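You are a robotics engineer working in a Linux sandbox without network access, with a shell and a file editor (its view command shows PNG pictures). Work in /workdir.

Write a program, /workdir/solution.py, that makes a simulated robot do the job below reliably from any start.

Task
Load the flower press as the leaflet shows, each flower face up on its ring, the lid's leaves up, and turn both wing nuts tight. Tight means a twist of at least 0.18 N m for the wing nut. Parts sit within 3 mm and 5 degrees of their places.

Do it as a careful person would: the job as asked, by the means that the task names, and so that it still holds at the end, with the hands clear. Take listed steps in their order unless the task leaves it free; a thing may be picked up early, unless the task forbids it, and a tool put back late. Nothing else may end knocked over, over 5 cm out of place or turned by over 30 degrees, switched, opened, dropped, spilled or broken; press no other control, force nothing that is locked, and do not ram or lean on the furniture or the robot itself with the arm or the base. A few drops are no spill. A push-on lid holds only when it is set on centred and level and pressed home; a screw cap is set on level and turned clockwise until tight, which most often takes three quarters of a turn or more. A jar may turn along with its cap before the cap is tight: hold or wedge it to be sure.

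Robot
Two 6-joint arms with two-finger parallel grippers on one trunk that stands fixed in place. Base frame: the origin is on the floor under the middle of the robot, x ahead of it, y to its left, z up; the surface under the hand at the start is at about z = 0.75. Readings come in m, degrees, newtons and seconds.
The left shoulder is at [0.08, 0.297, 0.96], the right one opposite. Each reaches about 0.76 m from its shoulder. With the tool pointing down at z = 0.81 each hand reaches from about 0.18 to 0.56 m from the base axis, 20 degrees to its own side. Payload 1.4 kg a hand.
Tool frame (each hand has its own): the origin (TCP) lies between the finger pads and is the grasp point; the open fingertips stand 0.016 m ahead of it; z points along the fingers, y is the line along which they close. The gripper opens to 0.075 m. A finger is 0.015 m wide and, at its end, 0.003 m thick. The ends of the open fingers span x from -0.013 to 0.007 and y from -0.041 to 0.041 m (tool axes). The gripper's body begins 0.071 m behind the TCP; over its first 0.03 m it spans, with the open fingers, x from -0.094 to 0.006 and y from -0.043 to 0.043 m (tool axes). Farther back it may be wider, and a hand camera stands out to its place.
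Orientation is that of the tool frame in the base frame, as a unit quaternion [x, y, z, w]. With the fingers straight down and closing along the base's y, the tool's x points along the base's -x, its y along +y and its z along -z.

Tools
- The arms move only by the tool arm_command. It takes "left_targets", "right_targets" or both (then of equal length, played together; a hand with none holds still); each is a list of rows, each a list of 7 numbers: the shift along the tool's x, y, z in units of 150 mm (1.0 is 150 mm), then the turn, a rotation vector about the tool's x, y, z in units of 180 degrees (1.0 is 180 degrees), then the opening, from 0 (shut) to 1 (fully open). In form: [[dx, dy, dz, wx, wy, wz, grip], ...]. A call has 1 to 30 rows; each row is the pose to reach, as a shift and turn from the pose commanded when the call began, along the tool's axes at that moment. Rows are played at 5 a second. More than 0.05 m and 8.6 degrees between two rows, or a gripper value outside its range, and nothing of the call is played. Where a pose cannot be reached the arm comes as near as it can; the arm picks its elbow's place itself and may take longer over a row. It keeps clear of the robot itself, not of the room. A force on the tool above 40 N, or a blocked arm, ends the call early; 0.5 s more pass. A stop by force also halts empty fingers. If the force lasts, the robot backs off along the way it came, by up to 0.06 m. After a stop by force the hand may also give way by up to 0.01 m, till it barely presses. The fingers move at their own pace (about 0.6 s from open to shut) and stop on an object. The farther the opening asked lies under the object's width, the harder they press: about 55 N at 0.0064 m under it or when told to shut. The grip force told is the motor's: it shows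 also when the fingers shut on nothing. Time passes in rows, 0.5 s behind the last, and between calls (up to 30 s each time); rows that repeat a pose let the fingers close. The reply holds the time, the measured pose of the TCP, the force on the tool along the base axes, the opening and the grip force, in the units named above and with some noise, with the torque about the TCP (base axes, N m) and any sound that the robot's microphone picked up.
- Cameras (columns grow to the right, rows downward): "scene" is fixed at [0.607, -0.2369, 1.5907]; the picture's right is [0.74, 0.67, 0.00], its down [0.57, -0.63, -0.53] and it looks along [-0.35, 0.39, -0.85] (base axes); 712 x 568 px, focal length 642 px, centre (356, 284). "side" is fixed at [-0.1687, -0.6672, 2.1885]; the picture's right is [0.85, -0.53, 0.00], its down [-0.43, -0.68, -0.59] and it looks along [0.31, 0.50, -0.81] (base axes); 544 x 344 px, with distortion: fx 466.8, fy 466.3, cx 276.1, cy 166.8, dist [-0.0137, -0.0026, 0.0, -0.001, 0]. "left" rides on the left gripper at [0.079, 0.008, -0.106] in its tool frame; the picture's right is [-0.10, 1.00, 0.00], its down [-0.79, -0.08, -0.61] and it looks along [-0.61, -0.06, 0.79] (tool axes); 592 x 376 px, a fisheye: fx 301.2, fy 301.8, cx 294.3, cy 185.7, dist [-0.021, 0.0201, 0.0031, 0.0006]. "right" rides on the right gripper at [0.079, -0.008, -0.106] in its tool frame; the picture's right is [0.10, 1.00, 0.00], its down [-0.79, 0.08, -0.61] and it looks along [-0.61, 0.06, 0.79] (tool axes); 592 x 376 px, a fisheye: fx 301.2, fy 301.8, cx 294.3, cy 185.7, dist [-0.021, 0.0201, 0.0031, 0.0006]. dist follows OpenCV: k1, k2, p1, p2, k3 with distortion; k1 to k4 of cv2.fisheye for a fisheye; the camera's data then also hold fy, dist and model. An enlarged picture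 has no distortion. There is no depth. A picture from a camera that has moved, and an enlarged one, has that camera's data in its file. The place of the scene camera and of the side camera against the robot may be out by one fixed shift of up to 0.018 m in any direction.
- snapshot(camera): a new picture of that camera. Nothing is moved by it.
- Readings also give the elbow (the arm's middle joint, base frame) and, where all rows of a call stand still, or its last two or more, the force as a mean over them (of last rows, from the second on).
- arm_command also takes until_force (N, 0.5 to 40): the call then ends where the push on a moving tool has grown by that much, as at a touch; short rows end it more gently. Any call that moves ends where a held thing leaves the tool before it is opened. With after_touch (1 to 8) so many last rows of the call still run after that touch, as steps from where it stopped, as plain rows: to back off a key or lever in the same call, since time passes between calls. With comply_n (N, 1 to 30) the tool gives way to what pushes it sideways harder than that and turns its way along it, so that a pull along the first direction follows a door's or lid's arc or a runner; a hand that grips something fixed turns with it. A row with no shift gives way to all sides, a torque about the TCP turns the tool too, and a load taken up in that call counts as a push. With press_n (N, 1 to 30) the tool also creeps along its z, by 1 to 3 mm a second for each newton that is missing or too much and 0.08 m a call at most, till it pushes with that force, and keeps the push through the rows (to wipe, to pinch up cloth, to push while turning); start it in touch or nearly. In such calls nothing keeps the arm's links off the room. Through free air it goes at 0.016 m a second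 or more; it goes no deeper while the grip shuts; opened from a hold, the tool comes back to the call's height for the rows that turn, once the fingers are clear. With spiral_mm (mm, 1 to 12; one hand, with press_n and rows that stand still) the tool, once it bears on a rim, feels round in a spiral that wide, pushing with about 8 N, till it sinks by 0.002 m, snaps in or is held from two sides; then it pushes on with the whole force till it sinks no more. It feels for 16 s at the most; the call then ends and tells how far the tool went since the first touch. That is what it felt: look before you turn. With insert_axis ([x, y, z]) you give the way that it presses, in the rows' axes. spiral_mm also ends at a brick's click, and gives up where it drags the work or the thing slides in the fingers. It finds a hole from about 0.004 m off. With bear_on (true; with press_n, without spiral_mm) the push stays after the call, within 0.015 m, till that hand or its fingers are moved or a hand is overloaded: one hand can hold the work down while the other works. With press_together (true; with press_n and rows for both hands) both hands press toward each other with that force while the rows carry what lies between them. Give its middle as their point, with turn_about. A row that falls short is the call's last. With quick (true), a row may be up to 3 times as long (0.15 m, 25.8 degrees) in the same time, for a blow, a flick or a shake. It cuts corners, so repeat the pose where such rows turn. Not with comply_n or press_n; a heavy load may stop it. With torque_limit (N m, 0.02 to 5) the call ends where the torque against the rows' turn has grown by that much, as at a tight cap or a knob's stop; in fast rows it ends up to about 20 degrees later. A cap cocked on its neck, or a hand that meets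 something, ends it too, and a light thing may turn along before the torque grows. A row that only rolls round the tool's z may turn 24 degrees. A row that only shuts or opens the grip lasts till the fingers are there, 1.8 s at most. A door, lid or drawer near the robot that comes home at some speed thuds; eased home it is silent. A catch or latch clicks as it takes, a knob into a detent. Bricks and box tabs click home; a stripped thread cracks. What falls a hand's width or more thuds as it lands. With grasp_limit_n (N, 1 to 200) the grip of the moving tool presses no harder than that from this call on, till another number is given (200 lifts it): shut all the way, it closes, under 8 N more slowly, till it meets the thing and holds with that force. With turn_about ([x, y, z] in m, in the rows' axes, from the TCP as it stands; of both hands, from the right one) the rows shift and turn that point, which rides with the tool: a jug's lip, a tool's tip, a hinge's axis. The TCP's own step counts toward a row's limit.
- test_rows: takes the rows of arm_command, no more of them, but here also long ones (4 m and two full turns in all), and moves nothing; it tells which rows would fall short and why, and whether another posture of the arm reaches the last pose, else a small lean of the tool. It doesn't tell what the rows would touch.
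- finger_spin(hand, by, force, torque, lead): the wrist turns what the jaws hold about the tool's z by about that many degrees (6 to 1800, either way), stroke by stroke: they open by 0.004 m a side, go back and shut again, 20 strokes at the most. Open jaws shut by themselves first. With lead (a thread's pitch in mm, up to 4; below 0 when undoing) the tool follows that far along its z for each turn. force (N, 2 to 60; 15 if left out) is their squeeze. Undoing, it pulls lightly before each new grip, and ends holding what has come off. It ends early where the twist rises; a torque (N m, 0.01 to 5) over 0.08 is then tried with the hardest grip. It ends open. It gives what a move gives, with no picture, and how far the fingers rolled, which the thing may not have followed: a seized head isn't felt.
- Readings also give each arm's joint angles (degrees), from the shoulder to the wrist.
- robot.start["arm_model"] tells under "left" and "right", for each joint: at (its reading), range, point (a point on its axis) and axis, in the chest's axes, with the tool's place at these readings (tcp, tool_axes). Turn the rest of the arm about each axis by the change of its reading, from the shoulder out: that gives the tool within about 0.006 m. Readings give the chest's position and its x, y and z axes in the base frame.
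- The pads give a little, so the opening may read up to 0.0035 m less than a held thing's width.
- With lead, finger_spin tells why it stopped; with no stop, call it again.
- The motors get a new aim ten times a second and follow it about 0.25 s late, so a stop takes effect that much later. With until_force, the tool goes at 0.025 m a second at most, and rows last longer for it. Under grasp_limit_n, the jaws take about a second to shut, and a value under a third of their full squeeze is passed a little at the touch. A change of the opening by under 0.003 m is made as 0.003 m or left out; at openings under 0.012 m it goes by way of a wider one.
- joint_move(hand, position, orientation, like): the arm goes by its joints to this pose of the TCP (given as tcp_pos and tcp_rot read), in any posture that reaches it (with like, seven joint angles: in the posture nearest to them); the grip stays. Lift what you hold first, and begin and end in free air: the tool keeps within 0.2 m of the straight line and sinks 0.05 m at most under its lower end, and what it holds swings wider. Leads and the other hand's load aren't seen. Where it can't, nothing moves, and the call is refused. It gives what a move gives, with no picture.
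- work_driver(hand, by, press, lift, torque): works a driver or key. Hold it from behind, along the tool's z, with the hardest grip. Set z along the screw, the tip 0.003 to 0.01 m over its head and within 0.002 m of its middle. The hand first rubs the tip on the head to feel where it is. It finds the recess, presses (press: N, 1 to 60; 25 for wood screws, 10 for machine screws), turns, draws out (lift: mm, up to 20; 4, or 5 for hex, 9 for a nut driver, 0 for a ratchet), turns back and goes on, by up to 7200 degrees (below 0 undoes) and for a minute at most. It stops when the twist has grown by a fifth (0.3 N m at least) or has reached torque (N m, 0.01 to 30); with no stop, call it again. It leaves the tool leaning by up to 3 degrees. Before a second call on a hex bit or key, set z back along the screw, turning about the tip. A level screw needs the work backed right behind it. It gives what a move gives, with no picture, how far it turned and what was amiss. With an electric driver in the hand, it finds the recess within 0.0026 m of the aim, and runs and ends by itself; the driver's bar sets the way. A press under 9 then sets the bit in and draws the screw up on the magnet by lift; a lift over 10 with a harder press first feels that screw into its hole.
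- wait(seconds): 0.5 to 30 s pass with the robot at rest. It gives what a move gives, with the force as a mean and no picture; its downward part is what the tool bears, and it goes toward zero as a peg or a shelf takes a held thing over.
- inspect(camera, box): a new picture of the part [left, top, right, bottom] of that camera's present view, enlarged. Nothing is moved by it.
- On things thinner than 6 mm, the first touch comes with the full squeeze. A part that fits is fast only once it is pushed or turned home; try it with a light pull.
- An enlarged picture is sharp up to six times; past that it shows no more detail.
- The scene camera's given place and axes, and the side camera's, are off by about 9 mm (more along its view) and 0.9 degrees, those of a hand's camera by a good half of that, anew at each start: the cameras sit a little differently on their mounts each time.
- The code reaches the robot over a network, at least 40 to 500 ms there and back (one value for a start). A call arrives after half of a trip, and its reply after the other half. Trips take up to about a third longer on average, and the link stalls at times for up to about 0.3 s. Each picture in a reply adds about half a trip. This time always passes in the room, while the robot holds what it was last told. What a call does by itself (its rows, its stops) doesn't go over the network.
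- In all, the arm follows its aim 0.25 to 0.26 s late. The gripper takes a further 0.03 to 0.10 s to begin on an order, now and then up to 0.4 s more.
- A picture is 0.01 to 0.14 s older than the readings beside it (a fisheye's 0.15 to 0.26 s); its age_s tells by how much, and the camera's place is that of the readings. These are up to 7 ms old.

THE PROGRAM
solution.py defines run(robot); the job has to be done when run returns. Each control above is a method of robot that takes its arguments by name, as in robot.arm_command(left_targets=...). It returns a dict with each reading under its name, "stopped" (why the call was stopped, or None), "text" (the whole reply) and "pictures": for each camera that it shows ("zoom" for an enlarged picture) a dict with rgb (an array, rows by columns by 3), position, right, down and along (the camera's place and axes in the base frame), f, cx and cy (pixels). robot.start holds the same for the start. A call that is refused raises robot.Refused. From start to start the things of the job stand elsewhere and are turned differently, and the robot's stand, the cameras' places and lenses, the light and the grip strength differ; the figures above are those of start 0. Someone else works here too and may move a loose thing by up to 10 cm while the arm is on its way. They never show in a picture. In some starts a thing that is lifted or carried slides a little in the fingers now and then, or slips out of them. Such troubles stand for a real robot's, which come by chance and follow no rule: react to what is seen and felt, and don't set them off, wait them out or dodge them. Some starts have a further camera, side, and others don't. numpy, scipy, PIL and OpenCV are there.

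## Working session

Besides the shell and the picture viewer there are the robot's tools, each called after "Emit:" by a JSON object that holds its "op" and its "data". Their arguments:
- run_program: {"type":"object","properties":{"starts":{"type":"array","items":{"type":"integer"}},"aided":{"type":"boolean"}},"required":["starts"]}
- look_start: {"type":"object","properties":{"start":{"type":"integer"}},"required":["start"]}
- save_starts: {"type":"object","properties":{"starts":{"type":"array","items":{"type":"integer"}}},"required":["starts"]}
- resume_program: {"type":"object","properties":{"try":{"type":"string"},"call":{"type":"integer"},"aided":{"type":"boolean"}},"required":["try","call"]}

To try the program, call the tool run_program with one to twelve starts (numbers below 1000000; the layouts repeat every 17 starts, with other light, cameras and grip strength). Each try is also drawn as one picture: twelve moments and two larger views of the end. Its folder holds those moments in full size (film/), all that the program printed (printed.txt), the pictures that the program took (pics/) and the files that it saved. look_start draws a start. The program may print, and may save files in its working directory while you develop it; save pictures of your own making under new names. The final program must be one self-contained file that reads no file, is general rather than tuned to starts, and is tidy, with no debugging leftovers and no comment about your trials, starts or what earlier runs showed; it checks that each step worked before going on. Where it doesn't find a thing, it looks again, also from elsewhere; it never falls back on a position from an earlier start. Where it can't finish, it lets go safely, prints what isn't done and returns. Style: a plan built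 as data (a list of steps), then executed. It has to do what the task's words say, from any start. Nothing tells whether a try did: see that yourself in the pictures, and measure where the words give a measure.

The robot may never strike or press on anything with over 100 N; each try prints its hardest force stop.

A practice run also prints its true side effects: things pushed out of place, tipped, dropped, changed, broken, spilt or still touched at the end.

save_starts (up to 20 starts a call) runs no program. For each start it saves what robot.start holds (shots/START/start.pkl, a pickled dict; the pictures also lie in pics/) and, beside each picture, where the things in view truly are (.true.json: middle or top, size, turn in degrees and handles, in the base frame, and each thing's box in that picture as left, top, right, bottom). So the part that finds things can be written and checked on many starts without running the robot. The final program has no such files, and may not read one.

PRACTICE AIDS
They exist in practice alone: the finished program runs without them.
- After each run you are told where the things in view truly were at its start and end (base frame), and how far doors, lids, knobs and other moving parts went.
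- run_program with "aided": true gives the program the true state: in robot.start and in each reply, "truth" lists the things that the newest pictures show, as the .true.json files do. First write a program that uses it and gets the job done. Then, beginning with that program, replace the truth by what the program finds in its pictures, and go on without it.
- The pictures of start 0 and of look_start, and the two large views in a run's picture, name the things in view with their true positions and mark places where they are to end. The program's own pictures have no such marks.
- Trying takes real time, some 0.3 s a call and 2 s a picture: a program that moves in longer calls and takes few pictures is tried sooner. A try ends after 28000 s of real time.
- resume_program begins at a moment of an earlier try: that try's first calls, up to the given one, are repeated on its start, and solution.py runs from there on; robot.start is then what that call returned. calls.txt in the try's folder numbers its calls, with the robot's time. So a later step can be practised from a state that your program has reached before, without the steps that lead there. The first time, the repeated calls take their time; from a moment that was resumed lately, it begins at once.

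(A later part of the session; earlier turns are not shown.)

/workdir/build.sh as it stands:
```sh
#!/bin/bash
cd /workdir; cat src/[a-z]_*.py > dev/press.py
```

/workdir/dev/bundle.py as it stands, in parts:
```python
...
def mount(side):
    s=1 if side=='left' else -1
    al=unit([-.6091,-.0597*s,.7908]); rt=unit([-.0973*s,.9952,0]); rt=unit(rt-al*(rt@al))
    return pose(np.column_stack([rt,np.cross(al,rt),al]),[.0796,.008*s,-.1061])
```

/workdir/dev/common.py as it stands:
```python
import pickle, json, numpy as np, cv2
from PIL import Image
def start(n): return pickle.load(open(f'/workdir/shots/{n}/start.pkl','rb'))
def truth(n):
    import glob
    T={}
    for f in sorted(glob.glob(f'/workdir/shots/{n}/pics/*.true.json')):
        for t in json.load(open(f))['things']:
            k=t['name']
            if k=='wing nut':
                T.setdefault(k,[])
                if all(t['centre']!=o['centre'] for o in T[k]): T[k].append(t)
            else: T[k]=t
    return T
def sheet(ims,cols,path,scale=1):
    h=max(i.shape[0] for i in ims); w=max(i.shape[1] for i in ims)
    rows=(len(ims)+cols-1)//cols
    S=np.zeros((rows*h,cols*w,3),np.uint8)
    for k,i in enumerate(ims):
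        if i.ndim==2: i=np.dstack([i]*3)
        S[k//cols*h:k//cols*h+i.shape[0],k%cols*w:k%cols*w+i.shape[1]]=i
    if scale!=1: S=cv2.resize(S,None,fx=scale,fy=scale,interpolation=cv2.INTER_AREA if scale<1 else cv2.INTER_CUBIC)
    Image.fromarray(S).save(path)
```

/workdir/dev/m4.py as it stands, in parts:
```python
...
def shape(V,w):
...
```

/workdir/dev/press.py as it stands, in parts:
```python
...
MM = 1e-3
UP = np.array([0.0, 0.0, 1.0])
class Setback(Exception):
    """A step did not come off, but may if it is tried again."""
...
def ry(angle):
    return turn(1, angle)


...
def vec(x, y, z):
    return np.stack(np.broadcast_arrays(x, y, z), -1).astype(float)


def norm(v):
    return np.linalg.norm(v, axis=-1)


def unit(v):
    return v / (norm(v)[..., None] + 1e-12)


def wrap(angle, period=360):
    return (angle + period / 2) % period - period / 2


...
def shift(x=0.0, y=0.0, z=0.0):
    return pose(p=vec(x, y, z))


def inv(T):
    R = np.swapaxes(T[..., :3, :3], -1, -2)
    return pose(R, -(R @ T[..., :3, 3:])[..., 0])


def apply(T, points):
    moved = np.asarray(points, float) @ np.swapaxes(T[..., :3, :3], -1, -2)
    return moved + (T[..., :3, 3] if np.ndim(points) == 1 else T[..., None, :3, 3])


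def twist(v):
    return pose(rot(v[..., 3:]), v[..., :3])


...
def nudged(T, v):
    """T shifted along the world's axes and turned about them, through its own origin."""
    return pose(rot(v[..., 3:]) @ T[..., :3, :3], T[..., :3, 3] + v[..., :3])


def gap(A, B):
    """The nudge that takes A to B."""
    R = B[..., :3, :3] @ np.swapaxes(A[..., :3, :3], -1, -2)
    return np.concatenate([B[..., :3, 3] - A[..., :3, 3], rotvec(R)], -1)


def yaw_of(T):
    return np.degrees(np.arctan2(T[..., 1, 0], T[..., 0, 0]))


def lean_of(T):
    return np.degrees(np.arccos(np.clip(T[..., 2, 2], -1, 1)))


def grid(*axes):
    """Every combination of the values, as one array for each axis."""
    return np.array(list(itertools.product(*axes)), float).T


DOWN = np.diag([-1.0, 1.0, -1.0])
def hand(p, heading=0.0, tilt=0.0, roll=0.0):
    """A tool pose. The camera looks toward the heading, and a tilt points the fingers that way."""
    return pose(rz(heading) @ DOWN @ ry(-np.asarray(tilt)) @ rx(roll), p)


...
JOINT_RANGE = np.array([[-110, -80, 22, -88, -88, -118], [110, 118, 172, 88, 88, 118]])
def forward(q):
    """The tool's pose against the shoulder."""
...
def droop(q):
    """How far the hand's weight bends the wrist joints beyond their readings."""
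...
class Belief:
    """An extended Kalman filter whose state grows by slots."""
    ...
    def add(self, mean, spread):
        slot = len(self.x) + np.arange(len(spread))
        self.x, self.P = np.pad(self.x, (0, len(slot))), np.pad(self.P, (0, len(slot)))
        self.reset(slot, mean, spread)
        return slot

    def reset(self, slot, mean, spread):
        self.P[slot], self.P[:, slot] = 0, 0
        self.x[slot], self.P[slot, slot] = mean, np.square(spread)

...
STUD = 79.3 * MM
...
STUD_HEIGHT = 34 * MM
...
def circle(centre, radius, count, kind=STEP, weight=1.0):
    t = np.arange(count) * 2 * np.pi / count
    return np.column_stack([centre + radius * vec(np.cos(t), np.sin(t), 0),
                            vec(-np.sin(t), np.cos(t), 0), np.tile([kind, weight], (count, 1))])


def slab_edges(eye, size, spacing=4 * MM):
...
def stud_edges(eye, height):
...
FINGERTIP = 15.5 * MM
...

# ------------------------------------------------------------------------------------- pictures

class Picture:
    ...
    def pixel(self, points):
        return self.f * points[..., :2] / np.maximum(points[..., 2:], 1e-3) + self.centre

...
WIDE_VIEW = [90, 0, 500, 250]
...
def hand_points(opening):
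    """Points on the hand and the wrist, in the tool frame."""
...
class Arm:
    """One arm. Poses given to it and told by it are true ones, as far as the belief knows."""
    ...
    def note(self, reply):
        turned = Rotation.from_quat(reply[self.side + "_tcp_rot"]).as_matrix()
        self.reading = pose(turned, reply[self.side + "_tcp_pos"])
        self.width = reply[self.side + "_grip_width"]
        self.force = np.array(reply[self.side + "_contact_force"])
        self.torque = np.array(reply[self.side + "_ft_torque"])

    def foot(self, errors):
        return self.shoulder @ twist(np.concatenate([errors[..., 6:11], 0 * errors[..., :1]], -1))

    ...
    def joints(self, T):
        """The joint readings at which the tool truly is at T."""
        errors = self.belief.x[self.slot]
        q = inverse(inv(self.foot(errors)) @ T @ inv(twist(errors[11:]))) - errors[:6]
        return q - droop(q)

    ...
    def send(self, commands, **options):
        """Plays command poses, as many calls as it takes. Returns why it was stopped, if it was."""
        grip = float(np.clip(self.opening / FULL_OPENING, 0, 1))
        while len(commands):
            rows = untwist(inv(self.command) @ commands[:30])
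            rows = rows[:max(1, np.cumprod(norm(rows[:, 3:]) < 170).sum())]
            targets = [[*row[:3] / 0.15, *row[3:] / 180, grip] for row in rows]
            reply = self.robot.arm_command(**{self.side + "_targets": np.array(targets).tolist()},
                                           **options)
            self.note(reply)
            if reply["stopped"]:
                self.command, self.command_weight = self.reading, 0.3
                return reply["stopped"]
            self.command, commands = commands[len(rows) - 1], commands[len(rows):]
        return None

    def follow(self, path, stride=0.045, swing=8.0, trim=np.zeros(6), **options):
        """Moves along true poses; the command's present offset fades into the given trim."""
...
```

```bash
cd /workdir/src; cat > d_things.py <<'E'
# --------------------------------------------------------------------------------------- things

TABLE, BOARD_TOP, REST_TOP, PEG_TOP = 0.75, 0.759, 0.775, 0.779
FLAT = np.array([0.03, 0.03, 0.3 * MM, 0.15, 0.15, 20])
ANY_WAY = np.array([0.03, 0.03, 0.01, 15, 15, 20])


class Thing:
    """A rigid thing. Its frame lies in the middle of its top face, with x along its length."""

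    def __init__(self, belief, name, size, marks=np.zeros((0, 8))):
        self.belief, self.name, self.size, self.marks = belief, name, np.array(size), marks
        self.slot = belief.add(0, FLAT)
        self.origin = None

    def put(self, T, spread):
        self.origin = T
        self.belief.reset(self.slot, 0, spread)

    @property
    def known(self):
        return self.origin is not None

    @property
    def pose(self):
        return nudged(self.origin, self.belief.x[self.slot])

    @property
    def middle(self):
        return apply(self.pose, self.blocks()[0][0])

    def edges(self, eye):
        return np.vstack([slab_edges(eye, self.size, self.size[0] / 45), self.marks])

    def blocks(self):
        """Middles and sizes of the boxes that it is made of."""
        return [(-UP * self.size[2] / 2, self.size)]

    def points(self):
        return np.vstack([middle + size * grid(np.linspace(-0.5, 0.5, 2 + int(size[0] / 0.012)),
                                               (-0.5, 0, 0.5), (-0.5, 0.5)).T
                          for middle, size in self.blocks()])


class Board(Thing):
    """The project board, x ahead, with the rest and the drying stand that are set on it."""
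    REST = vec(0.005, 0.235, REST_TOP - BOARD_TOP), vec(0.27, 0.14, 0.016)
    STAND = vec(0.02, -0.27, 0.006), vec(0.22, 0.07, 0.006)

    def blocks(self):
        sunk = UP * 3 * MM
        return [(-UP * self.size[2] / 2 - sunk, self.size)] + [
            (top - UP * size[2] / 2 - sunk, size) for top, size in (self.REST, self.STAND)]


class Base(Thing):
    def edges(self, eye):
        return np.vstack([super().edges(eye), stud_edges(eye, STUD_HEIGHT)])

    def blocks(self):
        return super().blocks() + [(vec(x, 0, STUD_HEIGHT / 2), vec(0.007, 0.007, STUD_HEIGHT))
                                   for x in (-STUD, STUD)]


E
cat > f_room.py <<'E'
# ---------------------------------------------------------------------- seeing and moving about

SIGHT = vec(-0.2, 0, 0.98)
EASE = np.array([20, 20, 30, 12, 20, 12])


class Room:
    """The arms and the things, and how to look at them and move between them."""

    def __init__(self, robot):
        self.robot, self.belief = robot, Belief()
        belief = self.belief
        self.left, self.right = self.arms = [Arm(robot, belief, s) for s in ("left", "right")]
        self.board = Board(belief, "board", (0.34, 0.70, 0.009))
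        self.board.put(shift(0.41, 0.05, BOARD_TOP), [0.08, 0.1, 1e-4, 0.02, 0.02, 5])
        self.things = [self.board]

    def other(self, arm):
        return self.right if arm is self.left else self.left

    def obstacles(self, arm, without=()):
        """Boxes that this arm has to keep out of: their poses and their half sizes."""
        x, y = self.board.pose[:2, 3]
        leaflet = pose(ry(25), (x + 0.195, y - 0.03, TABLE)) @ shift(0.05, 0, 0.15)
        boxes = [(shift(x, y, TABLE - 0.103), vec(2, 2, 0.2)), (leaflet, vec(0.1, 0.52, 0.3)),
                 (shift(x + 0.2, y + 0.62, TABLE), vec(0.4, 0.4, 0.34))]
        for thing in self.things:
            if thing.known and thing not in without and thing is not arm.held:
                boxes += [(thing.pose @ pose(p=middle), size) for middle, size in thing.blocks()]
        other = self.other(arm)
        for middle, size in (((-7, 0, -5), (26, 16 + other.width / MM, 42)),
                             ((-30, 0, -40), (72, 50 + other.width / MM, 30)),
                             ((-47, 0, -82), (106, 110, 56)), ((52, 0, -120), (104, 50, 34)),
                             ((-62, 0, -190), (125, 90, 160))):
            boxes.append((other.pose @ pose(p=MM * np.array(middle)), MM * np.array(size)))
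        return np.array([T for T, _ in boxes]), np.array([size for _, size in boxes]) / 2

    def clearance(self, arm, poses, opening=None, without=(), load=True):
        """The room that is left round the hand at each pose. Its far parts are given more."""
        points = hand_points(arm.opening if opening is None else opening)
        spare = 0.06 * norm(points * [1, 0, 1] - UP * FINGERTIP)
        if load and arm.held:
            points = np.vstack([points, apply(arm.hold, arm.held.points())])
            spare = np.pad(spare, (0, len(points) - len(spare)))
        room = np.full(poses.shape[:-2], np.inf)
        for box, half in zip(*self.obstacles(arm, without)):
            local = abs(apply(inv(box) @ poses, points)) - half
            outside = np.maximum(np.maximum(local[..., 0], local[..., 1]), local[..., 2])
            room = np.minimum(room, (outside - spare).min(-1))
        return room

    def choose(self, arm, stages, cost, margin=0.0, tries=240, **conditions):
        """The cheapest candidate whose pose at every stage is in reach and clear: index and cost."""
        stages = np.stack(np.broadcast_arrays(*stages), 1)
        q = arm.joints(stages)
        slack = np.minimum(q - JOINT_RANGE[0], JOINT_RANGE[1] - q)
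        cost = cost + (np.maximum(0, 1 - slack / EASE) ** 2).sum(-1).max(-1)
        order = [i for i in np.argsort(cost) if slack[i].min() > 1.5][:tries]
        for start in range(0, len(order), 12):
            batch = np.array(order[start:start + 12])
            clear = batch[self.clearance(arm, stages[batch], **conditions).min(1) > margin]
            if len(clear):
                return clear[0], cost[clear[0]]
        return None, np.inf

    @staticmethod
    def leg(arm, A, B):
        """From A to B in a straight line if the arm can, else by its joints."""
        q = np.linspace(arm.joints(A), arm.joints(B), 4 + int(norm(gap(A, B)[:3]) / 0.015
                                                              + norm(gap(A, B)[3:]) / 8))
        errors = arm.belief.x[arm.slot]
        path = arm.foot(errors) @ forward(q + errors[:6] + droop(q)) @ twist(errors[11:])
        straight = pose(path[:, :3, :3], np.linspace(A[:3, 3], B[:3, 3], len(q)))
        smooth = abs(np.diff(arm.joints(straight), axis=0)).max() < 25
        return straight if smooth and arm.slack(straight[1:-1]).min() > 0 else path

    @staticmethod
    def raised(arm, T, height):
        """T at this height or more, drawn in toward the shoulder where that needs it."""
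        inward = unit((arm.shoulder[:3, 3] - T[:3, 3]) * [1, 1, 0])
        lifted = pose(T[:3, :3], T[:3, 3] + UP * max(0, height - T[2, 3])
                      + inward * np.arange(0, 0.1, 0.01)[:, None])
        return lifted[np.argmax(np.minimum(arm.slack(lifted), 2))]

    def travel(self, arm, T):
        """Goes to T by the lowest way that is clear."""
        start = arm.pose
        needed = min(0.008, self.clearance(arm, np.array([start, T])).min() - 0.001)
        routes = [[start, T]]
        for lift in (0, 0.015, 0.03, 0.05, 0.08, 0.12):
            height = max(start[2, 3], T[2, 3]) + lift
            routes.append([start, self.raised(arm, start, height), self.raised(arm, T, height), T])
        routes.append([*routes[-2][:2], hand((0.28, 0.25 * arm.sign, 0.95)), *routes[-2][2:]])
        for route in routes:
            path = np.concatenate([self.leg(arm, *ends) for ends in zip(route, route[1:])])
            if self.clearance(arm, path).min() > needed:
                stopped = arm.follow(path, *((0.04, 8.0) if arm.held else (0.065, 14.0)))
                if stopped:
                    raise Setback(f"the {arm.side} arm was stopped on its way: {stopped}")
                arm.command_weight += 1
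                arm.command = nudged(arm.command,
                                     gap(arm.command, arm.reading) / arm.command_weight ** 2)
                return
        raise Setback(f"the {arm.side} arm has no clear way")

    def park(self, arm):
        aside = hand((0.24, 0.40 * arm.sign, 0.98))
        if norm(gap(arm.pose, aside)[:3]) > 0.05:
            self.travel(arm, aside)

    def view(self, arm, point, distance, heading=None):
        """Takes the camera to look down on a point from about this far, toward this heading."""
        headings, tilts, rolls, scales = grid(range(-150, 151, 15), (-25, -12, 0, 12, 25),
                                              (-20, -10, 0, 10, 20), (0.9, 1, 1.15))
        poses = hand(np.zeros(3), headings, tilts, rolls)
        rays = apply(poses, SIGHT)
        poses[:, :3, 3] = point - (scales * distance)[:, None] * rays - apply(poses, arm.mount[:3, 3])
        cost = 10 * (1 + rays[:, 2]) + 2 * abs(scales - 1)
        if heading is None:
            cost += (wrap(headings - yaw_of(arm.pose @ pose(DOWN))) / 150) ** 2
        else:
            cost += (wrap(headings - heading) / 40) ** 2
        best, _ = self.choose(arm, [poses], cost, margin=0.012)
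        if best is None:
            raise Setback(f"the {arm.side} hand finds no place to look from")
        self.travel(arm, poses[best])

E
cd ..; ./build.sh
cat > dev/e5.py <<'E'
from press import *
import pickle,time
def run(robot):
    W=Room(robot); items=[]
    try:
        for a in W.arms:
            W.park(W.other(a))
            for y,h,z in ((.17,-75,.33),(.0,-60,.28),(.14,20,.28)):
                t=time.process_time(); W.view(a,vec(.40,.04+y*a.sign,.759),z,h*a.sign); print(a.joints(a.pose).round(),round(time.process_time()-t,2),(gap(a.command,a.reading)*[1e3,1e3,1e3,1,1,1]).round(1))
                d=robot.inspect(camera=a.side,box=WIDE_VIEW)['pictures']['zoom']; items.append(dict(side=a.side,pic=d,width=a.width))
    finally: pickle.dump(dict(start={k:v for k,v in robot.start.items() if k!='pictures'},items=items),open('log.pkl','wb'))
E
cat > dev/fake.py <<'E'
from press import *
import common
class Fake:
    """kinematics only"""
    class Refused(Exception): pass
    def __init__(s,n):
        s.start=common.start(n); s.r={k:v for k,v in s.start.items() if k!='pictures'}; s.n=0; s.rows=0
        s.T={a:pose(Rotation.from_quat(s.start[a+'_tcp_rot']).as_matrix(),s.start[a+'_tcp_pos']) for a in ('left','right')}
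    def arm_command(s,quick=False,**kw):
        for a in ('left','right'):
            if a+'_targets' in kw:
                r=np.array(kw[a+'_targets']); assert len(r)<=30
                T=s.T[a]@twist(r[:,:6]*np.repeat([.15,180],3)); d=gap(np.concatenate([[s.T[a]],T[:-1]]),T); k=3 if quick else 1
                assert norm(d[:,:3]).max()<.05*k and norm(d[:,3:]).max()<8.6*k
                s.T[a]=T[-1]; s.r[a+'_tcp_pos']=T[-1][:3,3]; s.r[a+'_tcp_rot']=Rotation.from_matrix(T[-1][:3,:3]).as_quat(); s.r[a+'_grip_width']=r[-1,6]*.075; s.rows+=len(r); s.n+=1
        return dict(s.r)
    def inspect(s,camera,box): return dict(pictures=dict(zoom=None))
E
cd dev; python3 -c "
import fake,e5
for n in (0,3,16):
    f=fake.Fake(n); e5.run(f); print(f.n,f.rows)"
```

```text
[-38.  27.  78.  78.  15. -38.] 0.04 [ 0. -0.  0.  0. -0. -0.]
[-49.  41.  62.  72.   8. -26.] 0.04 [-0. -0.  0.  0. -0. -0.]
[ -1.  40.  69.  76. -15.  32.] 0.05 [-0. -0.  0.  0. -0. -0.]
[ 49.  31.  72.  79. -15.  42.] 0.04 [ 0.  0. -0. -0. -0. -0.]
[46. 46. 50. 71.  4. 14.] 0.03 [ 0.  0. -0.  0. -0. -0.]
[ 12.  41.  66.  74.  16. -42.] 0.03 [ 0.  0. -0.  0. -0. -0.]
8 60
[-38.  27.  78.  78.  15. -38.] 0.04 [ 0.  0.  0.  0.  0. -0.]
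[-49.  41.  62.  72.   8. -26.] 0.04 [-0.  0. -0.  0.  0. -0.]
[ -1.  40.  69.  76. -15.  32.] 0.05 [ 0.  0.  0.  0.  0. -0.]
[ 49.  31.  72.  79. -15.  42.] 0.05 [ 0.  0.  0. -0. -0. -0.]
[46. 46. 50. 71.  4. 14.] 0.04 [ 0.  0.  0. -0. -0.  0.]
[ 12.  41.  67.  74.  16. -42.] 0.03 [ 0.  0.  0. -0. -0.  0.]
8 54
[-38.  27.  78.  78.  15. -38.] 0.02 [ 0.  0. -0.  0. -0. -0.]
[-49.  41.  62.  72.   8. -26.] 0.02 [ 0.  0.  0.  0.  0. -0.]
[ -1.  40.  69.  76. -15.  32.] 0.03 [0. 0. 0. 0. 0. 0.]
[ 49.  31.  72.  79. -15.  42.] 0.03 [-0. -0.  0. -0. -0. -0.]
[46. 46. 50. 71.  4. 14.] 0.02 [ 0. -0.  0.  0. -0.  0.]
[ 12.  41.  66.  74.  16. -42.] 0.02 [ 0. -0.  0.  0.  0. -0.]
8 57
```

Emit:
{"op": "run_program", "data": {"starts": [1,2,7,8,11,12,13,15], "aided": true}}

```text
start 1: the program ran to its end; ended at 18 s after 14 calls; force stops 0; side effects: none; picture: runs/009_start1/film.png
truly, at the start (base frame, m): press base middle [0.45, -0.007, 0.784], turned -128.0 degrees; white blotting pad middle [0.391, 0.196, 0.777], turned -90.0 degrees; green blotting pad middle [0.486, 0.196, 0.777], turned -90.0 degrees; press lid middle [0.581, 0.195, 0.781], turned -90.0 degrees; pink cosmos middle [0.572, -0.31, 0.781], turned -90.0 degrees; yellow daisy middle [0.422, -0.309, 0.781], turned -90.0 degrees; purple aster middle [0.497, -0.309, 0.781], turned -90.0 degrees; wing nut middle [0.601, 0.022, 0.764], turned -103.0 degrees; wing nut middle [0.48, -0.185, 0.764], turned 135.0 degrees; statice sprig middle [0.591, 0.449, 0.793], turned 180.0 degrees; small cotton boll middle [0.587, 0.459, 0.788], turned 180.0 degrees; bunny tail middle [0.604, 0.473, 0.799], turned 180.0 degrees; seed head middle [0.606, 0.446, 0.794], turned 180.0 degrees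; cotton boll middle [0.598, 0.487, 0.791], turned 180.0 degrees; slatted rest middle [0.486, 0.196, 0.767], turned -90.0 degrees; straw flower middle [0.62, 0.454, 0.799], turned 180.0 degrees
truly, at the end (base frame, m): press base middle [0.45, -0.007, 0.784], turned -128.0 degrees; white blotting pad middle [0.391, 0.196, 0.777], turned -90.0 degrees; green blotting pad middle [0.486, 0.196, 0.777], turned -90.0 degrees; press lid middle [0.581, 0.195, 0.781], turned -90.0 degrees; pink cosmos middle [0.572, -0.31, 0.781], turned -90.0 degrees; yellow daisy middle [0.422, -0.309, 0.781], turned -90.0 degrees; purple aster middle [0.497, -0.309, 0.781], turned -90.0 degrees; wing nut middle [0.601, 0.022, 0.764], turned -103.0 degrees; wing nut middle [0.48, -0.185, 0.764], turned 135.0 degrees; blue project board middle [0.479, -0.039, 0.754], turned -90.0 degrees; drying stand middle [0.497, -0.309, 0.769], turned -90.0 degrees; flower press leaflet middle [0.765, -0.05, 0.883], turned -90.0 degrees; slatted rest middle [0.486, 0.196, 0.767], turned -90.0 degrees; statice sprig middle [0.591, 0.449, 0.793], turned 180.0 degrees; small cotton boll middle [0.587, 0.459, 0.788], turned 180.0 degrees; seed head middle [0.606, 0.446, 0.794], turned 180.0 degrees
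[-38.  27.  78.  78.  14. -37.] 0.05 [-0.1 -1.7  0.6 -0.4 -0.1  0.4]
[-49.  41.  61.  73.   8. -27.] 0.04 [ 1.7  1.6  0.8  0.3 -0.  -0.2]
[ -1.  39.  69.  76. -15.  31.] 0.03 [-0.2  0.5  2.1  0.1 -0.7 -0.2]
[ 49.  30.  73.  79. -14.  42.] 0.03 [-3.  -1.   1.1  0.4  0.  -0.2]
[46. 47. 49. 72.  4. 14.] 0.03 [-0.4  0.6  2.3 -0.1 -0.   0.3]
[ 12.  41.  67.  74.  16. -42.] 0.05 [-0.3 -0.9 -2.3 -0.2 -0.   0.6]

start 2: the program ran to its end; ended at 21 s after 14 calls; force stops 0; side effects: none; picture: runs/009_start2/film.png
truly, at the start (base frame, m): press base middle [0.508, 0.015, 0.784], turned -180.0 degrees; white blotting pad middle [0.318, 0.328, 0.777], turned -89.0 degrees; green blotting pad middle [0.413, 0.33, 0.777], turned -89.0 degrees; press lid middle [0.508, 0.332, 0.781], turned -89.0 degrees; pink cosmos middle [0.513, -0.173, 0.781], turned -89.0 degrees; yellow daisy middle [0.363, -0.176, 0.781], turned -89.0 degrees; purple aster middle [0.438, -0.175, 0.781], turned -89.0 degrees; wing nut middle [0.596, 0.199, 0.755], turned 88.0 degrees; wing nut middle [0.432, 0.104, 0.764], turned 165.0 degrees; drying stand middle [0.438, -0.175, 0.769], turned -89.0 degrees; blue project board middle [0.412, 0.095, 0.754], turned -89.0 degrees; slatted rest middle [0.413, 0.33, 0.767], turned -89.0 degrees
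truly, at the end (base frame, m): press base middle [0.508, 0.015, 0.784], turned -180.0 degrees; white blotting pad middle [0.318, 0.328, 0.777], turned -89.0 degrees; green blotting pad middle [0.413, 0.33, 0.777], turned -89.0 degrees; press lid middle [0.508, 0.332, 0.781], turned -89.0 degrees; pink cosmos middle [0.513, -0.173, 0.781], turned -89.0 degrees; yellow daisy middle [0.363, -0.176, 0.781], turned -89.0 degrees; purple aster middle [0.438, -0.175, 0.781], turned -89.0 degrees; wing nut middle [0.596, 0.199, 0.755], turned 88.0 degrees; wing nut middle [0.432, 0.104, 0.764], turned 165.0 degrees; drying stand middle [0.438, -0.175, 0.769], turned -89.0 degrees; slatted rest middle [0.413, 0.33, 0.767], turned -89.0 degrees; blue project board middle [0.412, 0.095, 0.754], turned -89.0 degrees; flower press leaflet middle [0.715, 0.05, 0.883], turned -90.0 degrees; statice sprig middle [0.541, 0.549, 0.793], turned 180.0 degrees; small cotton boll middle [0.537, 0.559, 0.788], turned 180.0 degrees; seed head middle [0.556, 0.546, 0.794], turned 180.0 degrees
[-38.  26.  78.  78.  14. -37.] 0.03 [-2.3 -0.2  1.3 -0.4  0.1  0.1]
[-49.  41.  62.  72.   8. -26.] 0.03 [ 2.1  3.5  1.1  0.1 -0.3  0.4]
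[ -1.  39.  69.  76. -15.  32.] 0.05 [-0.  -0.7  1.7  0.4 -0.4 -0.2]
[ 49.  31.  72.  79. -14.  42.] 0.05 [ 0.2  0.6  0.1  0.2  0.1 -0.4]
[46. 46. 51. 71.  4. 14.] 0.03 [-1.3  0.2  1.1 -0.2 -0.3  0.4]
[ 12.  42.  66.  74.  16. -42.] 0.03 [ 0.9  0.2 -1.6 -0.3 -0.1  0.6]

start 7: the program ran to its end; ended at 16 s after 14 calls; force stops 0; side effects: none; picture: runs/009_start7/film.png
truly, at the start (base frame, m): press base middle [0.51, 0.006, 0.784], turned 166.0 degrees; white blotting pad middle [0.375, 0.275, 0.777], turned -90.0 degrees; green blotting pad middle [0.47, 0.275, 0.777], turned -90.0 degrees; press lid middle [0.565, 0.275, 0.781], turned -90.0 degrees; pink cosmos middle [0.56, -0.23, 0.781], turned -90.0 degrees; yellow daisy middle [0.41, -0.23, 0.781], turned -90.0 degrees; purple aster middle [0.485, -0.23, 0.781], turned -90.0 degrees; wing nut middle [0.635, 0.135, 0.762], turned 125.0 degrees; wing nut middle [0.408, 0.149, 0.764], turned -145.0 degrees; blue project board middle [0.465, 0.04, 0.754], turned -90.0 degrees; slatted rest middle [0.47, 0.275, 0.767], turned -90.0 degrees; drying stand middle [0.485, -0.23, 0.769], turned -90.0 degrees
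truly, at the end (base frame, m): press base middle [0.51, 0.006, 0.784], turned 166.0 degrees; white blotting pad middle [0.375, 0.275, 0.777], turned -90.0 degrees; green blotting pad middle [0.47, 0.275, 0.777], turned -90.0 degrees; press lid middle [0.565, 0.275, 0.781], turned -90.0 degrees; pink cosmos middle [0.56, -0.23, 0.781], turned -90.0 degrees; yellow daisy middle [0.41, -0.23, 0.781], turned -90.0 degrees; purple aster middle [0.485, -0.23, 0.781], turned -90.0 degrees; wing nut middle [0.635, 0.135, 0.762], turned 125.0 degrees; wing nut middle [0.408, 0.149, 0.764], turned -145.0 degrees; drying stand middle [0.485, -0.23, 0.769], turned -90.0 degrees; blue project board middle [0.465, 0.04, 0.754], turned -90.0 degrees; slatted rest middle [0.47, 0.275, 0.767], turned -90.0 degrees; flower press leaflet middle [0.765, 0.0, 0.883], turned -90.0 degrees; statice sprig middle [0.591, 0.499, 0.793], turned 180.0 degrees; small cotton boll middle [0.587, 0.509, 0.788], turned 180.0 degrees; seed head middle [0.606, 0.496, 0.794], turned 180.0 degrees
[-38.  27.  78.  79.  14. -37.] 0.03 [-0.9  0.8  0.6  0.1  0.1  0.5]
[-49.  40.  63.  72.   8. -26.] 0.02 [-0.4  4.5  1.6  0.2 -0.   0.2]
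[ -1.  40.  69.  76. -15.  32.] 0.05 [ 1.3 -0.9  2.1  0.2 -0.6 -0.3]
[ 49.  31.  72.  79. -15.  42.] 0.03 [-1.3  0.7  0.3  0.1 -0.2 -0.3]
[46. 46. 51. 71.  4. 14.] 0.05 [-2.1 -0.2  1.3 -0.1 -0.1  0.4]
[ 12.  41.  67.  74.  16. -42.] 0.05 [ 0.8 -0.1 -0.2 -0.1 -0.5  0.5]

start 8: the program ran to its end; ended at 18 s after 14 calls; force stops 0; side effects: none; picture: runs/009_start8/film.png
truly, at the start (base frame, m): press base middle [0.501, 0.034, 0.784], turned 73.0 degrees; white blotting pad middle [0.386, 0.344, 0.777], turned -91.0 degrees; green blotting pad middle [0.481, 0.342, 0.777], turned -91.0 degrees; press lid middle [0.576, 0.339, 0.781], turned -91.0 degrees; pink cosmos middle [0.558, -0.166, 0.781], turned -91.0 degrees; yellow daisy middle [0.408, -0.162, 0.781], turned -91.0 degrees; purple aster middle [0.483, -0.164, 0.781], turned -91.0 degrees; wing nut middle [0.336, -0.101, 0.764], turned 93.0 degrees; wing nut middle [0.288, 0.051, 0.758], turned -119.0 degrees; blue project board middle [0.47, 0.107, 0.754], turned -91.0 degrees; slatted rest middle [0.481, 0.342, 0.767], turned -91.0 degrees; drying stand middle [0.483, -0.164, 0.769], turned -91.0 degrees
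truly, at the end (base frame, m): press base middle [0.501, 0.034, 0.784], turned 73.0 degrees; white blotting pad middle [0.386, 0.344, 0.777], turned -91.0 degrees; green blotting pad middle [0.481, 0.342, 0.777], turned -91.0 degrees; press lid middle [0.576, 0.339, 0.781], turned -91.0 degrees; pink cosmos middle [0.558, -0.166, 0.781], turned -91.0 degrees; yellow daisy middle [0.408, -0.162, 0.781], turned -91.0 degrees; purple aster middle [0.483, -0.164, 0.781], turned -91.0 degrees; wing nut middle [0.336, -0.101, 0.764], turned 93.0 degrees; wing nut middle [0.288, 0.051, 0.758], turned -119.0 degrees; drying stand middle [0.483, -0.164, 0.769], turned -91.0 degrees; blue project board middle [0.47, 0.107, 0.754], turned -91.0 degrees; slatted rest middle [0.481, 0.342, 0.767], turned -91.0 degrees; flower press leaflet middle [0.765, 0.05, 0.883], turned -90.0 degrees; statice sprig middle [0.591, 0.549, 0.793], turned 180.0 degrees; small cotton boll middle [0.587, 0.559, 0.788], turned 180.0 degrees; seed head middle [0.606, 0.546, 0.794], turned 180.0 degrees
[-38.  27.  78.  79.  14. -37.] 0.04 [-0.7  0.1  1.9 -0.3  0.2  0.3]
[-49.  41.  61.  73.   8. -26.] 0.02 [0.8 0.3 2.5 0.1 0.  0. ]
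[ -1.  40.  68.  76. -15.  31.] 0.03 [ 2.  -0.1  3.2  0.3 -0.8 -0.4]
[ 48.  30.  72.  79. -14.  42.] 0.03 [-0.6 -0.4  1.3  0.5  0.2 -0.2]
[46. 45. 51. 71.  4. 14.] 0.03 [-2.5 -0.4  1.9  0.  -0.1  0.5]
[ 12.  42.  66.  75.  16. -42.] 0.03 [ 2.6 -0.4 -2.8 -0.2  0.   0.4]

start 11: the program ran to its end; ended at 22 s after 14 calls; force stops 0; side effects: none; picture: runs/009_start11/film.png
truly, at the start (base frame, m): press base middle [0.365, 0.085, 0.784], turned -8.0 degrees; white blotting pad middle [0.323, 0.249, 0.777], turned -88.0 degrees; green blotting pad middle [0.418, 0.252, 0.777], turned -88.0 degrees; press lid middle [0.513, 0.255, 0.781], turned -88.0 degrees; pink cosmos middle [0.523, -0.25, 0.781], turned -88.0 degrees; yellow daisy middle [0.373, -0.255, 0.781], turned -88.0 degrees; purple aster middle [0.448, -0.253, 0.781], turned -88.0 degrees; wing nut middle [0.597, 0.043, 0.759], turned 94.0 degrees; wing nut middle [0.524, -0.182, 0.764], turned 152.0 degrees; statice sprig middle [0.541, 0.499, 0.793], turned 180.0 degrees; slatted rest middle [0.418, 0.252, 0.767], turned -88.0 degrees; small cotton boll middle [0.537, 0.509, 0.788], turned 180.0 degrees; seed head middle [0.556, 0.496, 0.794], turned 180.0 degrees; bunny tail middle [0.554, 0.523, 0.799], turned 180.0 degrees; cotton boll middle [0.548, 0.537, 0.791], turned 180.0 degrees; straw flower middle [0.57, 0.504, 0.799], turned 180.0 degrees
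truly, at the end (base frame, m): press base middle [0.365, 0.085, 0.784], turned -8.0 degrees; white blotting pad middle [0.323, 0.249, 0.777], turned -88.0 degrees; green blotting pad middle [0.418, 0.252, 0.777], turned -88.0 degrees; press lid middle [0.513, 0.255, 0.781], turned -88.0 degrees; pink cosmos middle [0.523, -0.25, 0.781], turned -88.0 degrees; yellow daisy middle [0.373, -0.255, 0.781], turned -88.0 degrees; purple aster middle [0.448, -0.253, 0.781], turned -88.0 degrees; wing nut middle [0.597, 0.043, 0.759], turned 94.0 degrees; wing nut middle [0.524, -0.182, 0.764], turned 152.0 degrees; drying stand middle [0.448, -0.253, 0.769], turned -88.0 degrees; blue project board middle [0.42, 0.017, 0.754], turned -88.0 degrees; flower press leaflet middle [0.715, 0.0, 0.883], turned -90.0 degrees; slatted rest middle [0.418, 0.252, 0.767], turned -88.0 degrees; statice sprig middle [0.541, 0.499, 0.793], turned 180.0 degrees; small cotton boll middle [0.537, 0.509, 0.788], turned 180.0 degrees; seed head middle [0.556, 0.496, 0.794], turned 180.0 degrees
[-38.  26.  78.  78.  14. -37.] 0.05 [-2.4 -1.2  2.4 -0.5 -0.   0.4]
[-49.  41.  63.  72.   8. -26.] 0.04 [-0.9  1.9 -0.8  0.3 -0.1  0. ]
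[ -1.  39.  69.  76. -15.  32.] 0.03 [-0.6 -0.6  1.8  0.1 -0.3 -0.2]
[ 49.  31.  72.  79. -14.  42.] 0.05 [-2.  -0.   0.1  0.   0.2 -0.3]
[46. 46. 50. 72.  4. 14.] 0.05 [-2.7  0.1  1.3 -0.4  0.2  0.3]
[ 12.  41.  67.  74.  16. -42.] 0.05 [-0.6 -0.4 -0.6 -0.2 -0.1  0.4]

start 12: the program ran to its end; ended at 18 s after 14 calls; force stops 0; side effects: none; picture: runs/009_start12/film.png
truly, at the start (base frame, m): press base middle [0.393, 0.052, 0.784], turned -2.0 degrees; white blotting pad middle [0.301, 0.309, 0.777], turned -86.0 degrees; green blotting pad middle [0.395, 0.317, 0.777], turned -86.0 degrees; press lid middle [0.49, 0.324, 0.781], turned -86.0 degrees; pink cosmos middle [0.524, -0.18, 0.781], turned -86.0 degrees; yellow daisy middle [0.374, -0.191, 0.781], turned -86.0 degrees; purple aster middle [0.449, -0.186, 0.781], turned -86.0 degrees; wing nut middle [0.234, 0.014, 0.76], turned -41.0 degrees; wing nut middle [0.595, 0.006, 0.757], turned -7.0 degrees; blue project board middle [0.408, 0.082, 0.754], turned -86.0 degrees; slatted rest middle [0.395, 0.317, 0.767], turned -86.0 degrees; drying stand middle [0.449, -0.186, 0.769], turned -86.0 degrees
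truly, at the end (base frame, m): press base middle [0.393, 0.052, 0.784], turned -2.0 degrees; white blotting pad middle [0.301, 0.309, 0.777], turned -86.0 degrees; green blotting pad middle [0.395, 0.317, 0.777], turned -86.0 degrees; press lid middle [0.49, 0.324, 0.781], turned -86.0 degrees; pink cosmos middle [0.524, -0.18, 0.781], turned -86.0 degrees; yellow daisy middle [0.374, -0.191, 0.781], turned -86.0 degrees; purple aster middle [0.449, -0.186, 0.781], turned -86.0 degrees; wing nut middle [0.234, 0.014, 0.76], turned -41.0 degrees; wing nut middle [0.595, 0.006, 0.757], turned -7.0 degrees; drying stand middle [0.449, -0.186, 0.769], turned -86.0 degrees; slatted rest middle [0.395, 0.317, 0.767], turned -86.0 degrees; blue project board middle [0.408, 0.082, 0.754], turned -86.0 degrees; flower press leaflet middle [0.715, 0.0, 0.883], turned -90.0 degrees; statice sprig middle [0.541, 0.499, 0.793], turned 180.0 degrees; small cotton boll middle [0.537, 0.509, 0.788], turned 180.0 degrees; seed head middle [0.556, 0.496, 0.794], turned 180.0 degrees
[-38.  27.  78.  78.  14. -37.] 0.05 [-0.2 -0.   0.9 -0.1 -0.1  0.5]
[-49.  41.  62.  72.   8. -26.] 0.04 [ 0.7  0.6  1.6  0.1 -0.3  0. ]
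[ -1.  39.  69.  76. -15.  31.] 0.06 [-0.4  0.5  2.9  0.4 -0.4 -0.5]
[ 48.  31.  72.  79. -14.  42.] 0.05 [ 0.6 -0.7  2.2  0.6  0.  -0.4]
[46. 47. 50. 72.  4. 14.] 0.03 [-0.7  1.   1.2 -0.1 -0.   0.2]
[ 12.  42.  65.  75.  16. -42.] 0.05 [ 2.8  0.2 -0.7 -0.1 -0.2  0.4]

start 13: the program ran to its end; ended at 18 s after 14 calls; force stops 0; side effects: none; picture: runs/009_start13/film.png
truly, at the start (base frame, m): press base middle [0.469, -0.033, 0.784], turned 89.0 degrees; white blotting pad middle [0.324, 0.219, 0.777], turned -90.0 degrees; green blotting pad middle [0.419, 0.219, 0.777], turned -90.0 degrees; press lid middle [0.514, 0.219, 0.781], turned -90.0 degrees; pink cosmos middle [0.509, -0.286, 0.781], turned -90.0 degrees; yellow daisy middle [0.359, -0.286, 0.781], turned -90.0 degrees; purple aster middle [0.434, -0.286, 0.781], turned -90.0 degrees; wing nut middle [0.209, 0.07, 0.754], turned 60.0 degrees; wing nut middle [0.323, -0.033, 0.764], turned 86.0 degrees; drying stand middle [0.434, -0.286, 0.769], turned -90.0 degrees; blue project board middle [0.414, -0.016, 0.754], turned -90.0 degrees; slatted rest middle [0.419, 0.219, 0.767], turned -90.0 degrees
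truly, at the end (base frame, m): press base middle [0.469, -0.033, 0.784], turned 89.0 degrees; white blotting pad middle [0.324, 0.219, 0.777], turned -90.0 degrees; green blotting pad middle [0.419, 0.219, 0.777], turned -90.0 degrees; press lid middle [0.514, 0.219, 0.781], turned -90.0 degrees; pink cosmos middle [0.509, -0.286, 0.781], turned -90.0 degrees; yellow daisy middle [0.359, -0.286, 0.781], turned -90.0 degrees; purple aster middle [0.434, -0.286, 0.781], turned -90.0 degrees; wing nut middle [0.209, 0.07, 0.754], turned 60.0 degrees; wing nut middle [0.323, -0.033, 0.764], turned 86.0 degrees; drying stand middle [0.434, -0.286, 0.769], turned -90.0 degrees; blue project board middle [0.414, -0.016, 0.754], turned -90.0 degrees; flower press leaflet middle [0.71, -0.06, 0.883], turned -90.0 degrees; slatted rest middle [0.419, 0.219, 0.767], turned -90.0 degrees; statice sprig middle [0.541, 0.449, 0.793], turned 180.0 degrees; small cotton boll middle [0.537, 0.459, 0.788], turned 180.0 degrees; seed head middle [0.556, 0.446, 0.794], turned 180.0 degrees
[-38.  27.  78.  79.  14. -37.] 0.04 [-2.1 -0.6  2.2 -0.1  0.1 -0. ]
[-49.  41.  61.  73.   8. -27.] 0.03 [ 1.9  1.2  1.9 -0.   0.  -0.1]
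[ -1.  39.  69.  76. -15.  31.] 0.05 [-1.   0.   1.8 -0.  -0.3 -0.2]
[ 49.  31.  72.  79. -14.  42.] 0.03 [-0.9  0.3  1.1  0.3 -0.  -0.1]
[46. 46. 50. 71.  4. 14.] 0.03 [-2.1  1.4 -0.1 -0.3 -0.1  0.4]
[ 12.  42.  66.  75.  16. -42.] 0.03 [ 0.2  0.8 -3.3 -0.1  0.4  0.5]

start 15: the program ran to its end; ended at 16 s after 13 calls; force stops 0; side effects: none; picture: runs/009_start15/film.png
truly, at the start (base frame, m): press base middle [0.547, 0.121, 0.784], turned -50.0 degrees; white blotting pad middle [0.342, 0.338, 0.777], turned -86.0 degrees; green blotting pad middle [0.437, 0.345, 0.777], turned -86.0 degrees; press lid middle [0.532, 0.352, 0.781], turned -86.0 degrees; pink cosmos middle [0.565, -0.152, 0.781], turned -86.0 degrees; yellow daisy middle [0.415, -0.163, 0.781], turned -86.0 degrees; purple aster middle [0.49, -0.157, 0.781], turned -86.0 degrees; wing nut middle [0.593, -0.239, 0.759], turned 13.0 degrees; wing nut middle [0.438, 0.079, 0.764], turned 32.0 degrees; blue project board middle [0.45, 0.111, 0.754], turned -86.0 degrees; slatted rest middle [0.437, 0.345, 0.767], turned -86.0 degrees; drying stand middle [0.49, -0.157, 0.769], turned -86.0 degrees
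truly, at the end (base frame, m): press base middle [0.547, 0.121, 0.784], turned -50.0 degrees; white blotting pad middle [0.342, 0.338, 0.777], turned -86.0 degrees; green blotting pad middle [0.437, 0.345, 0.777], turned -86.0 degrees; press lid middle [0.532, 0.352, 0.781], turned -86.0 degrees; pink cosmos middle [0.565, -0.152, 0.781], turned -86.0 degrees; yellow daisy middle [0.415, -0.163, 0.781], turned -86.0 degrees; purple aster middle [0.49, -0.157, 0.781], turned -86.0 degrees; wing nut middle [0.593, -0.239, 0.759], turned 13.0 degrees; wing nut middle [0.438, 0.079, 0.764], turned 32.0 degrees; drying stand middle [0.49, -0.157, 0.769], turned -86.0 degrees; slatted rest middle [0.437, 0.345, 0.767], turned -86.0 degrees; blue project board middle [0.45, 0.111, 0.754], turned -86.0 degrees; flower press leaflet middle [0.765, 0.05, 0.883], turned -90.0 degrees; statice sprig middle [0.591, 0.549, 0.793], turned 180.0 degrees; small cotton boll middle [0.587, 0.559, 0.788], turned 180.0 degrees; seed head middle [0.606, 0.546, 0.794], turned 180.0 degrees
[-38.  27.  78.  78.  14. -38.] 0.03 [-0.1  0.2  0.7 -0.1 -0.1  0.2]
[-49.  41.  62.  72.   8. -26.] 0.03 [-0.   1.6  1.1  0.2 -0.2  0.1]
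[ -1.  40.  69.  76. -15.  32.] 0.03 [ 1.6 -1.   2.5  0.2 -0.7 -0.3]
[ 48.  30.  72.  79. -14.  42.] 0.06 [ 0.5 -0.7  0.7  0.6 -0.1 -0.4]
[46. 46. 50. 71.  4. 14.] 0.03 [-0.5  0.7  1.8  0.  -0.3  0.3]
[ 12.  42.  66.  74.  16. -42.] 0.04 [-0.1  0.5 -2.2 -0.1 -0.   0.6]
```

```bash
cd /workdir; ls runs | tail -8; cd dev; cat > u.py <<'E'
import glob,pickle,common
from press import *
from common import sheet
np.set_printoptions(suppress=True,linewidth=200,precision=2)
def load(run): return pickle.load(open(glob.glob(f'/workdir/runs/{run}*/log.pkl')[0],'rb'))
def draw(pic,X,model,im=None,s=1,col=(255,0,0)):
    if im is None: im=cv2.resize(pic.rgb,None,fx=s,fy=s,interpolation=cv2.INTER_CUBIC)
    E=model(inv(X)[:3,3]); Q=apply(X,E[:,:3]); uv=(pic.pixel(Q[Q[:,2]>.01])+.5)*s-.5
    for u in uv:
        if np.abs(u).max()<5000: cv2.circle(im,tuple(np.round(u*16).astype(int).tolist()),14,col,-1,cv2.LINE_AA,4)
    return im
def fmt(T): return '%s yaw %.1f lean %.1f'%(np.round(T[:3,3]*1000,1),yaw_of(T),lean_of(T))
E
python3 -c "
from u import *
sheet([i['pic']['rgb'] for r in ('010','012','014') for i in load(r)['items']],6,'../v/a.png',.55)"
```

```text
009_start1
009_start11
009_start12
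009_start13
009_start15
009_start2
009_start7
009_start8Traceback (most recent call last):
  File "<string>", line 3, in <module>
    sheet([i['pic']['rgb'] for r in ('010','012','014') for i in load(r)['items']],6,'../v/a.png',.55)
                                                                 ~~~~^^^
  File "/workdir/dev/u.py", line 5, in load
    def load(run): return pickle.load(open(glob.glob(f'/workdir/runs/{run}*/log.pkl')[0],'rb'))
                                           ~~~~~~~~~~~~~~~~~~~~~~~~~~~~~~~~~~~~~~~~~~^^^
IndexError: list index out of range
```

View /workdir/v/a.png

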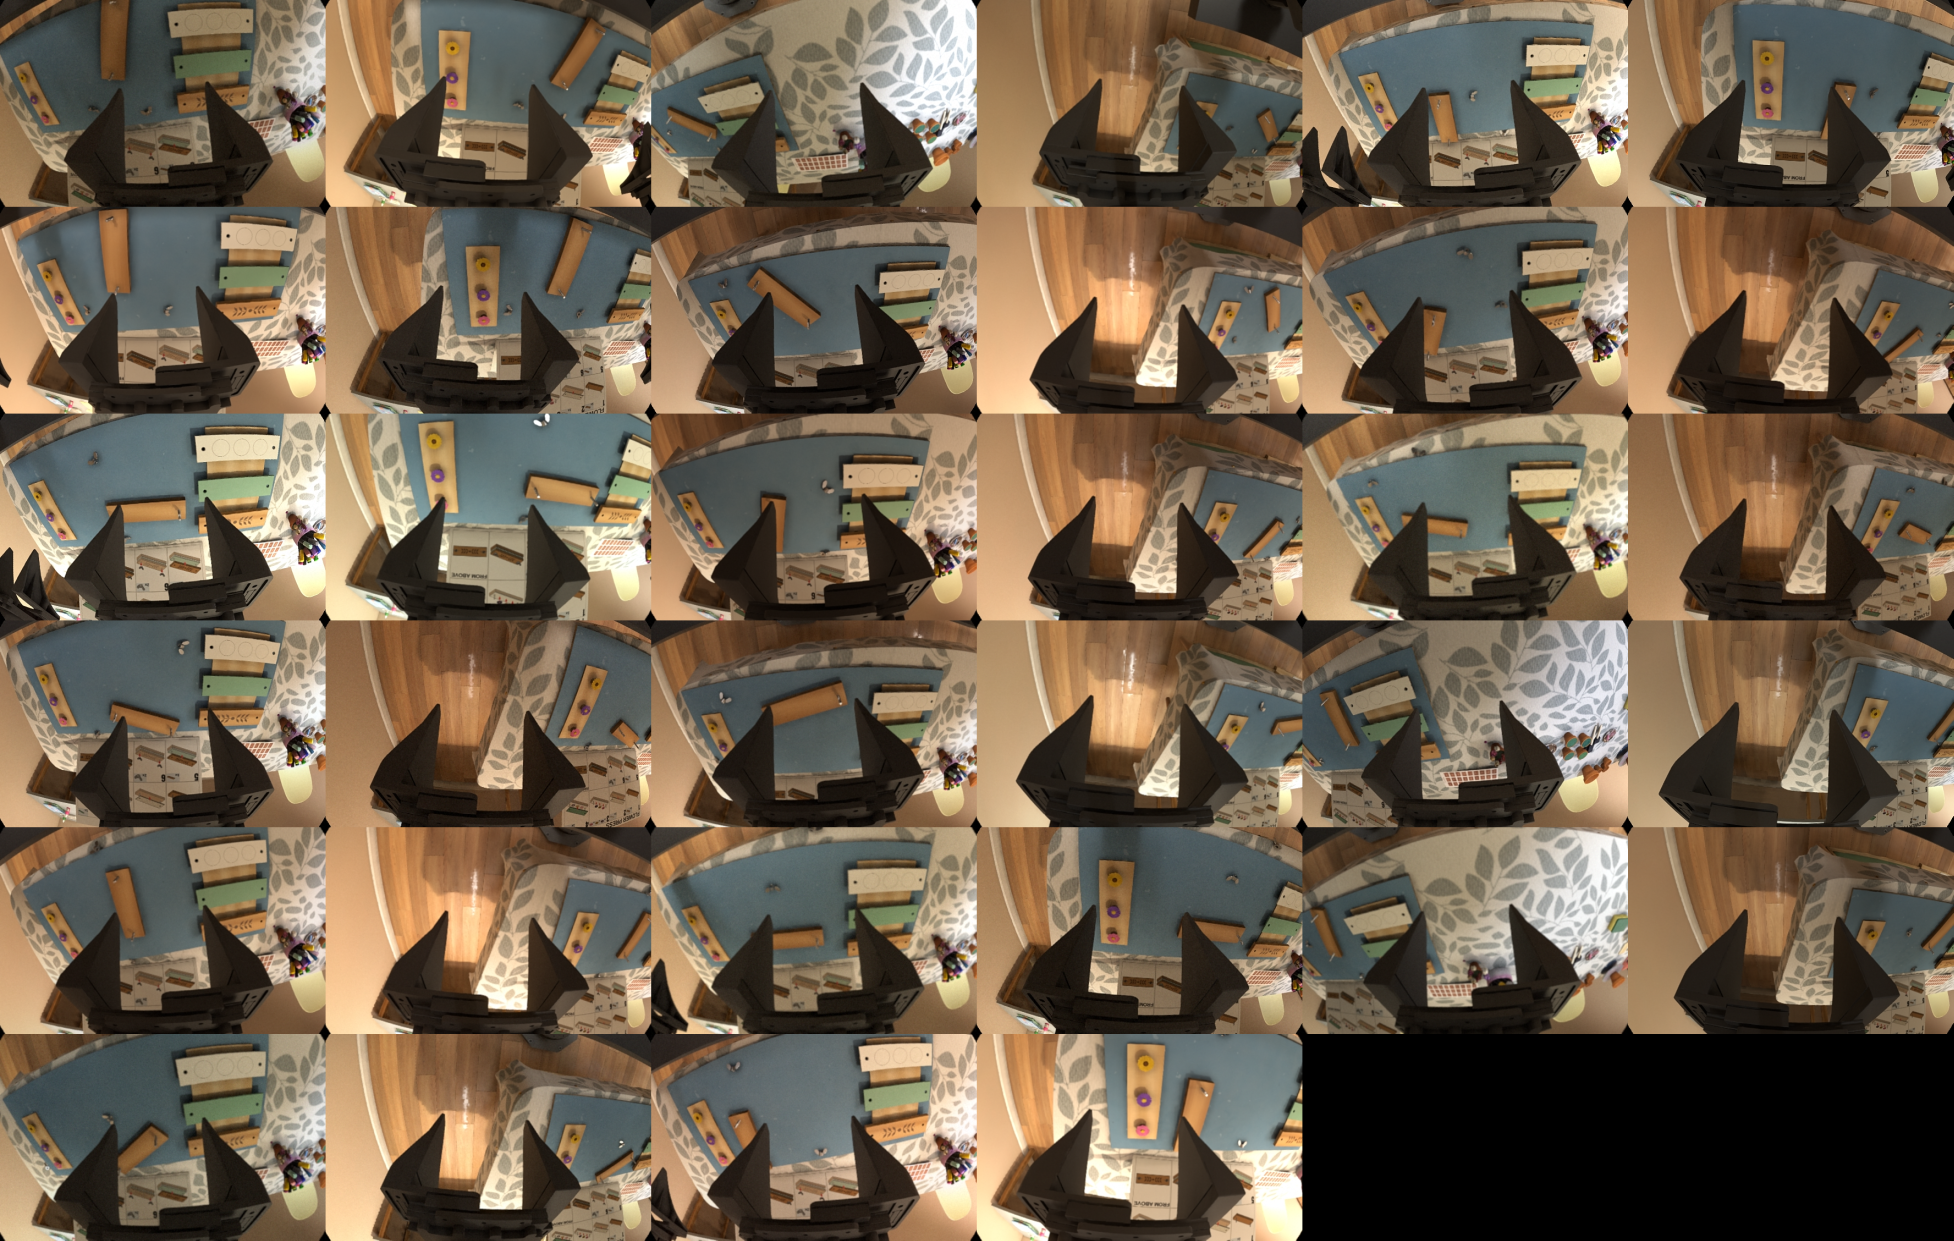

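```bash
cd /workdir
cd dev; python3 -c "
from u import *
sheet([i['pic']['rgb'] for r in ('009_start2','009_start12','009_start13') for i in load(r)['items']],6,'../v/a.png',.55)"
```

```text
(no output)
```

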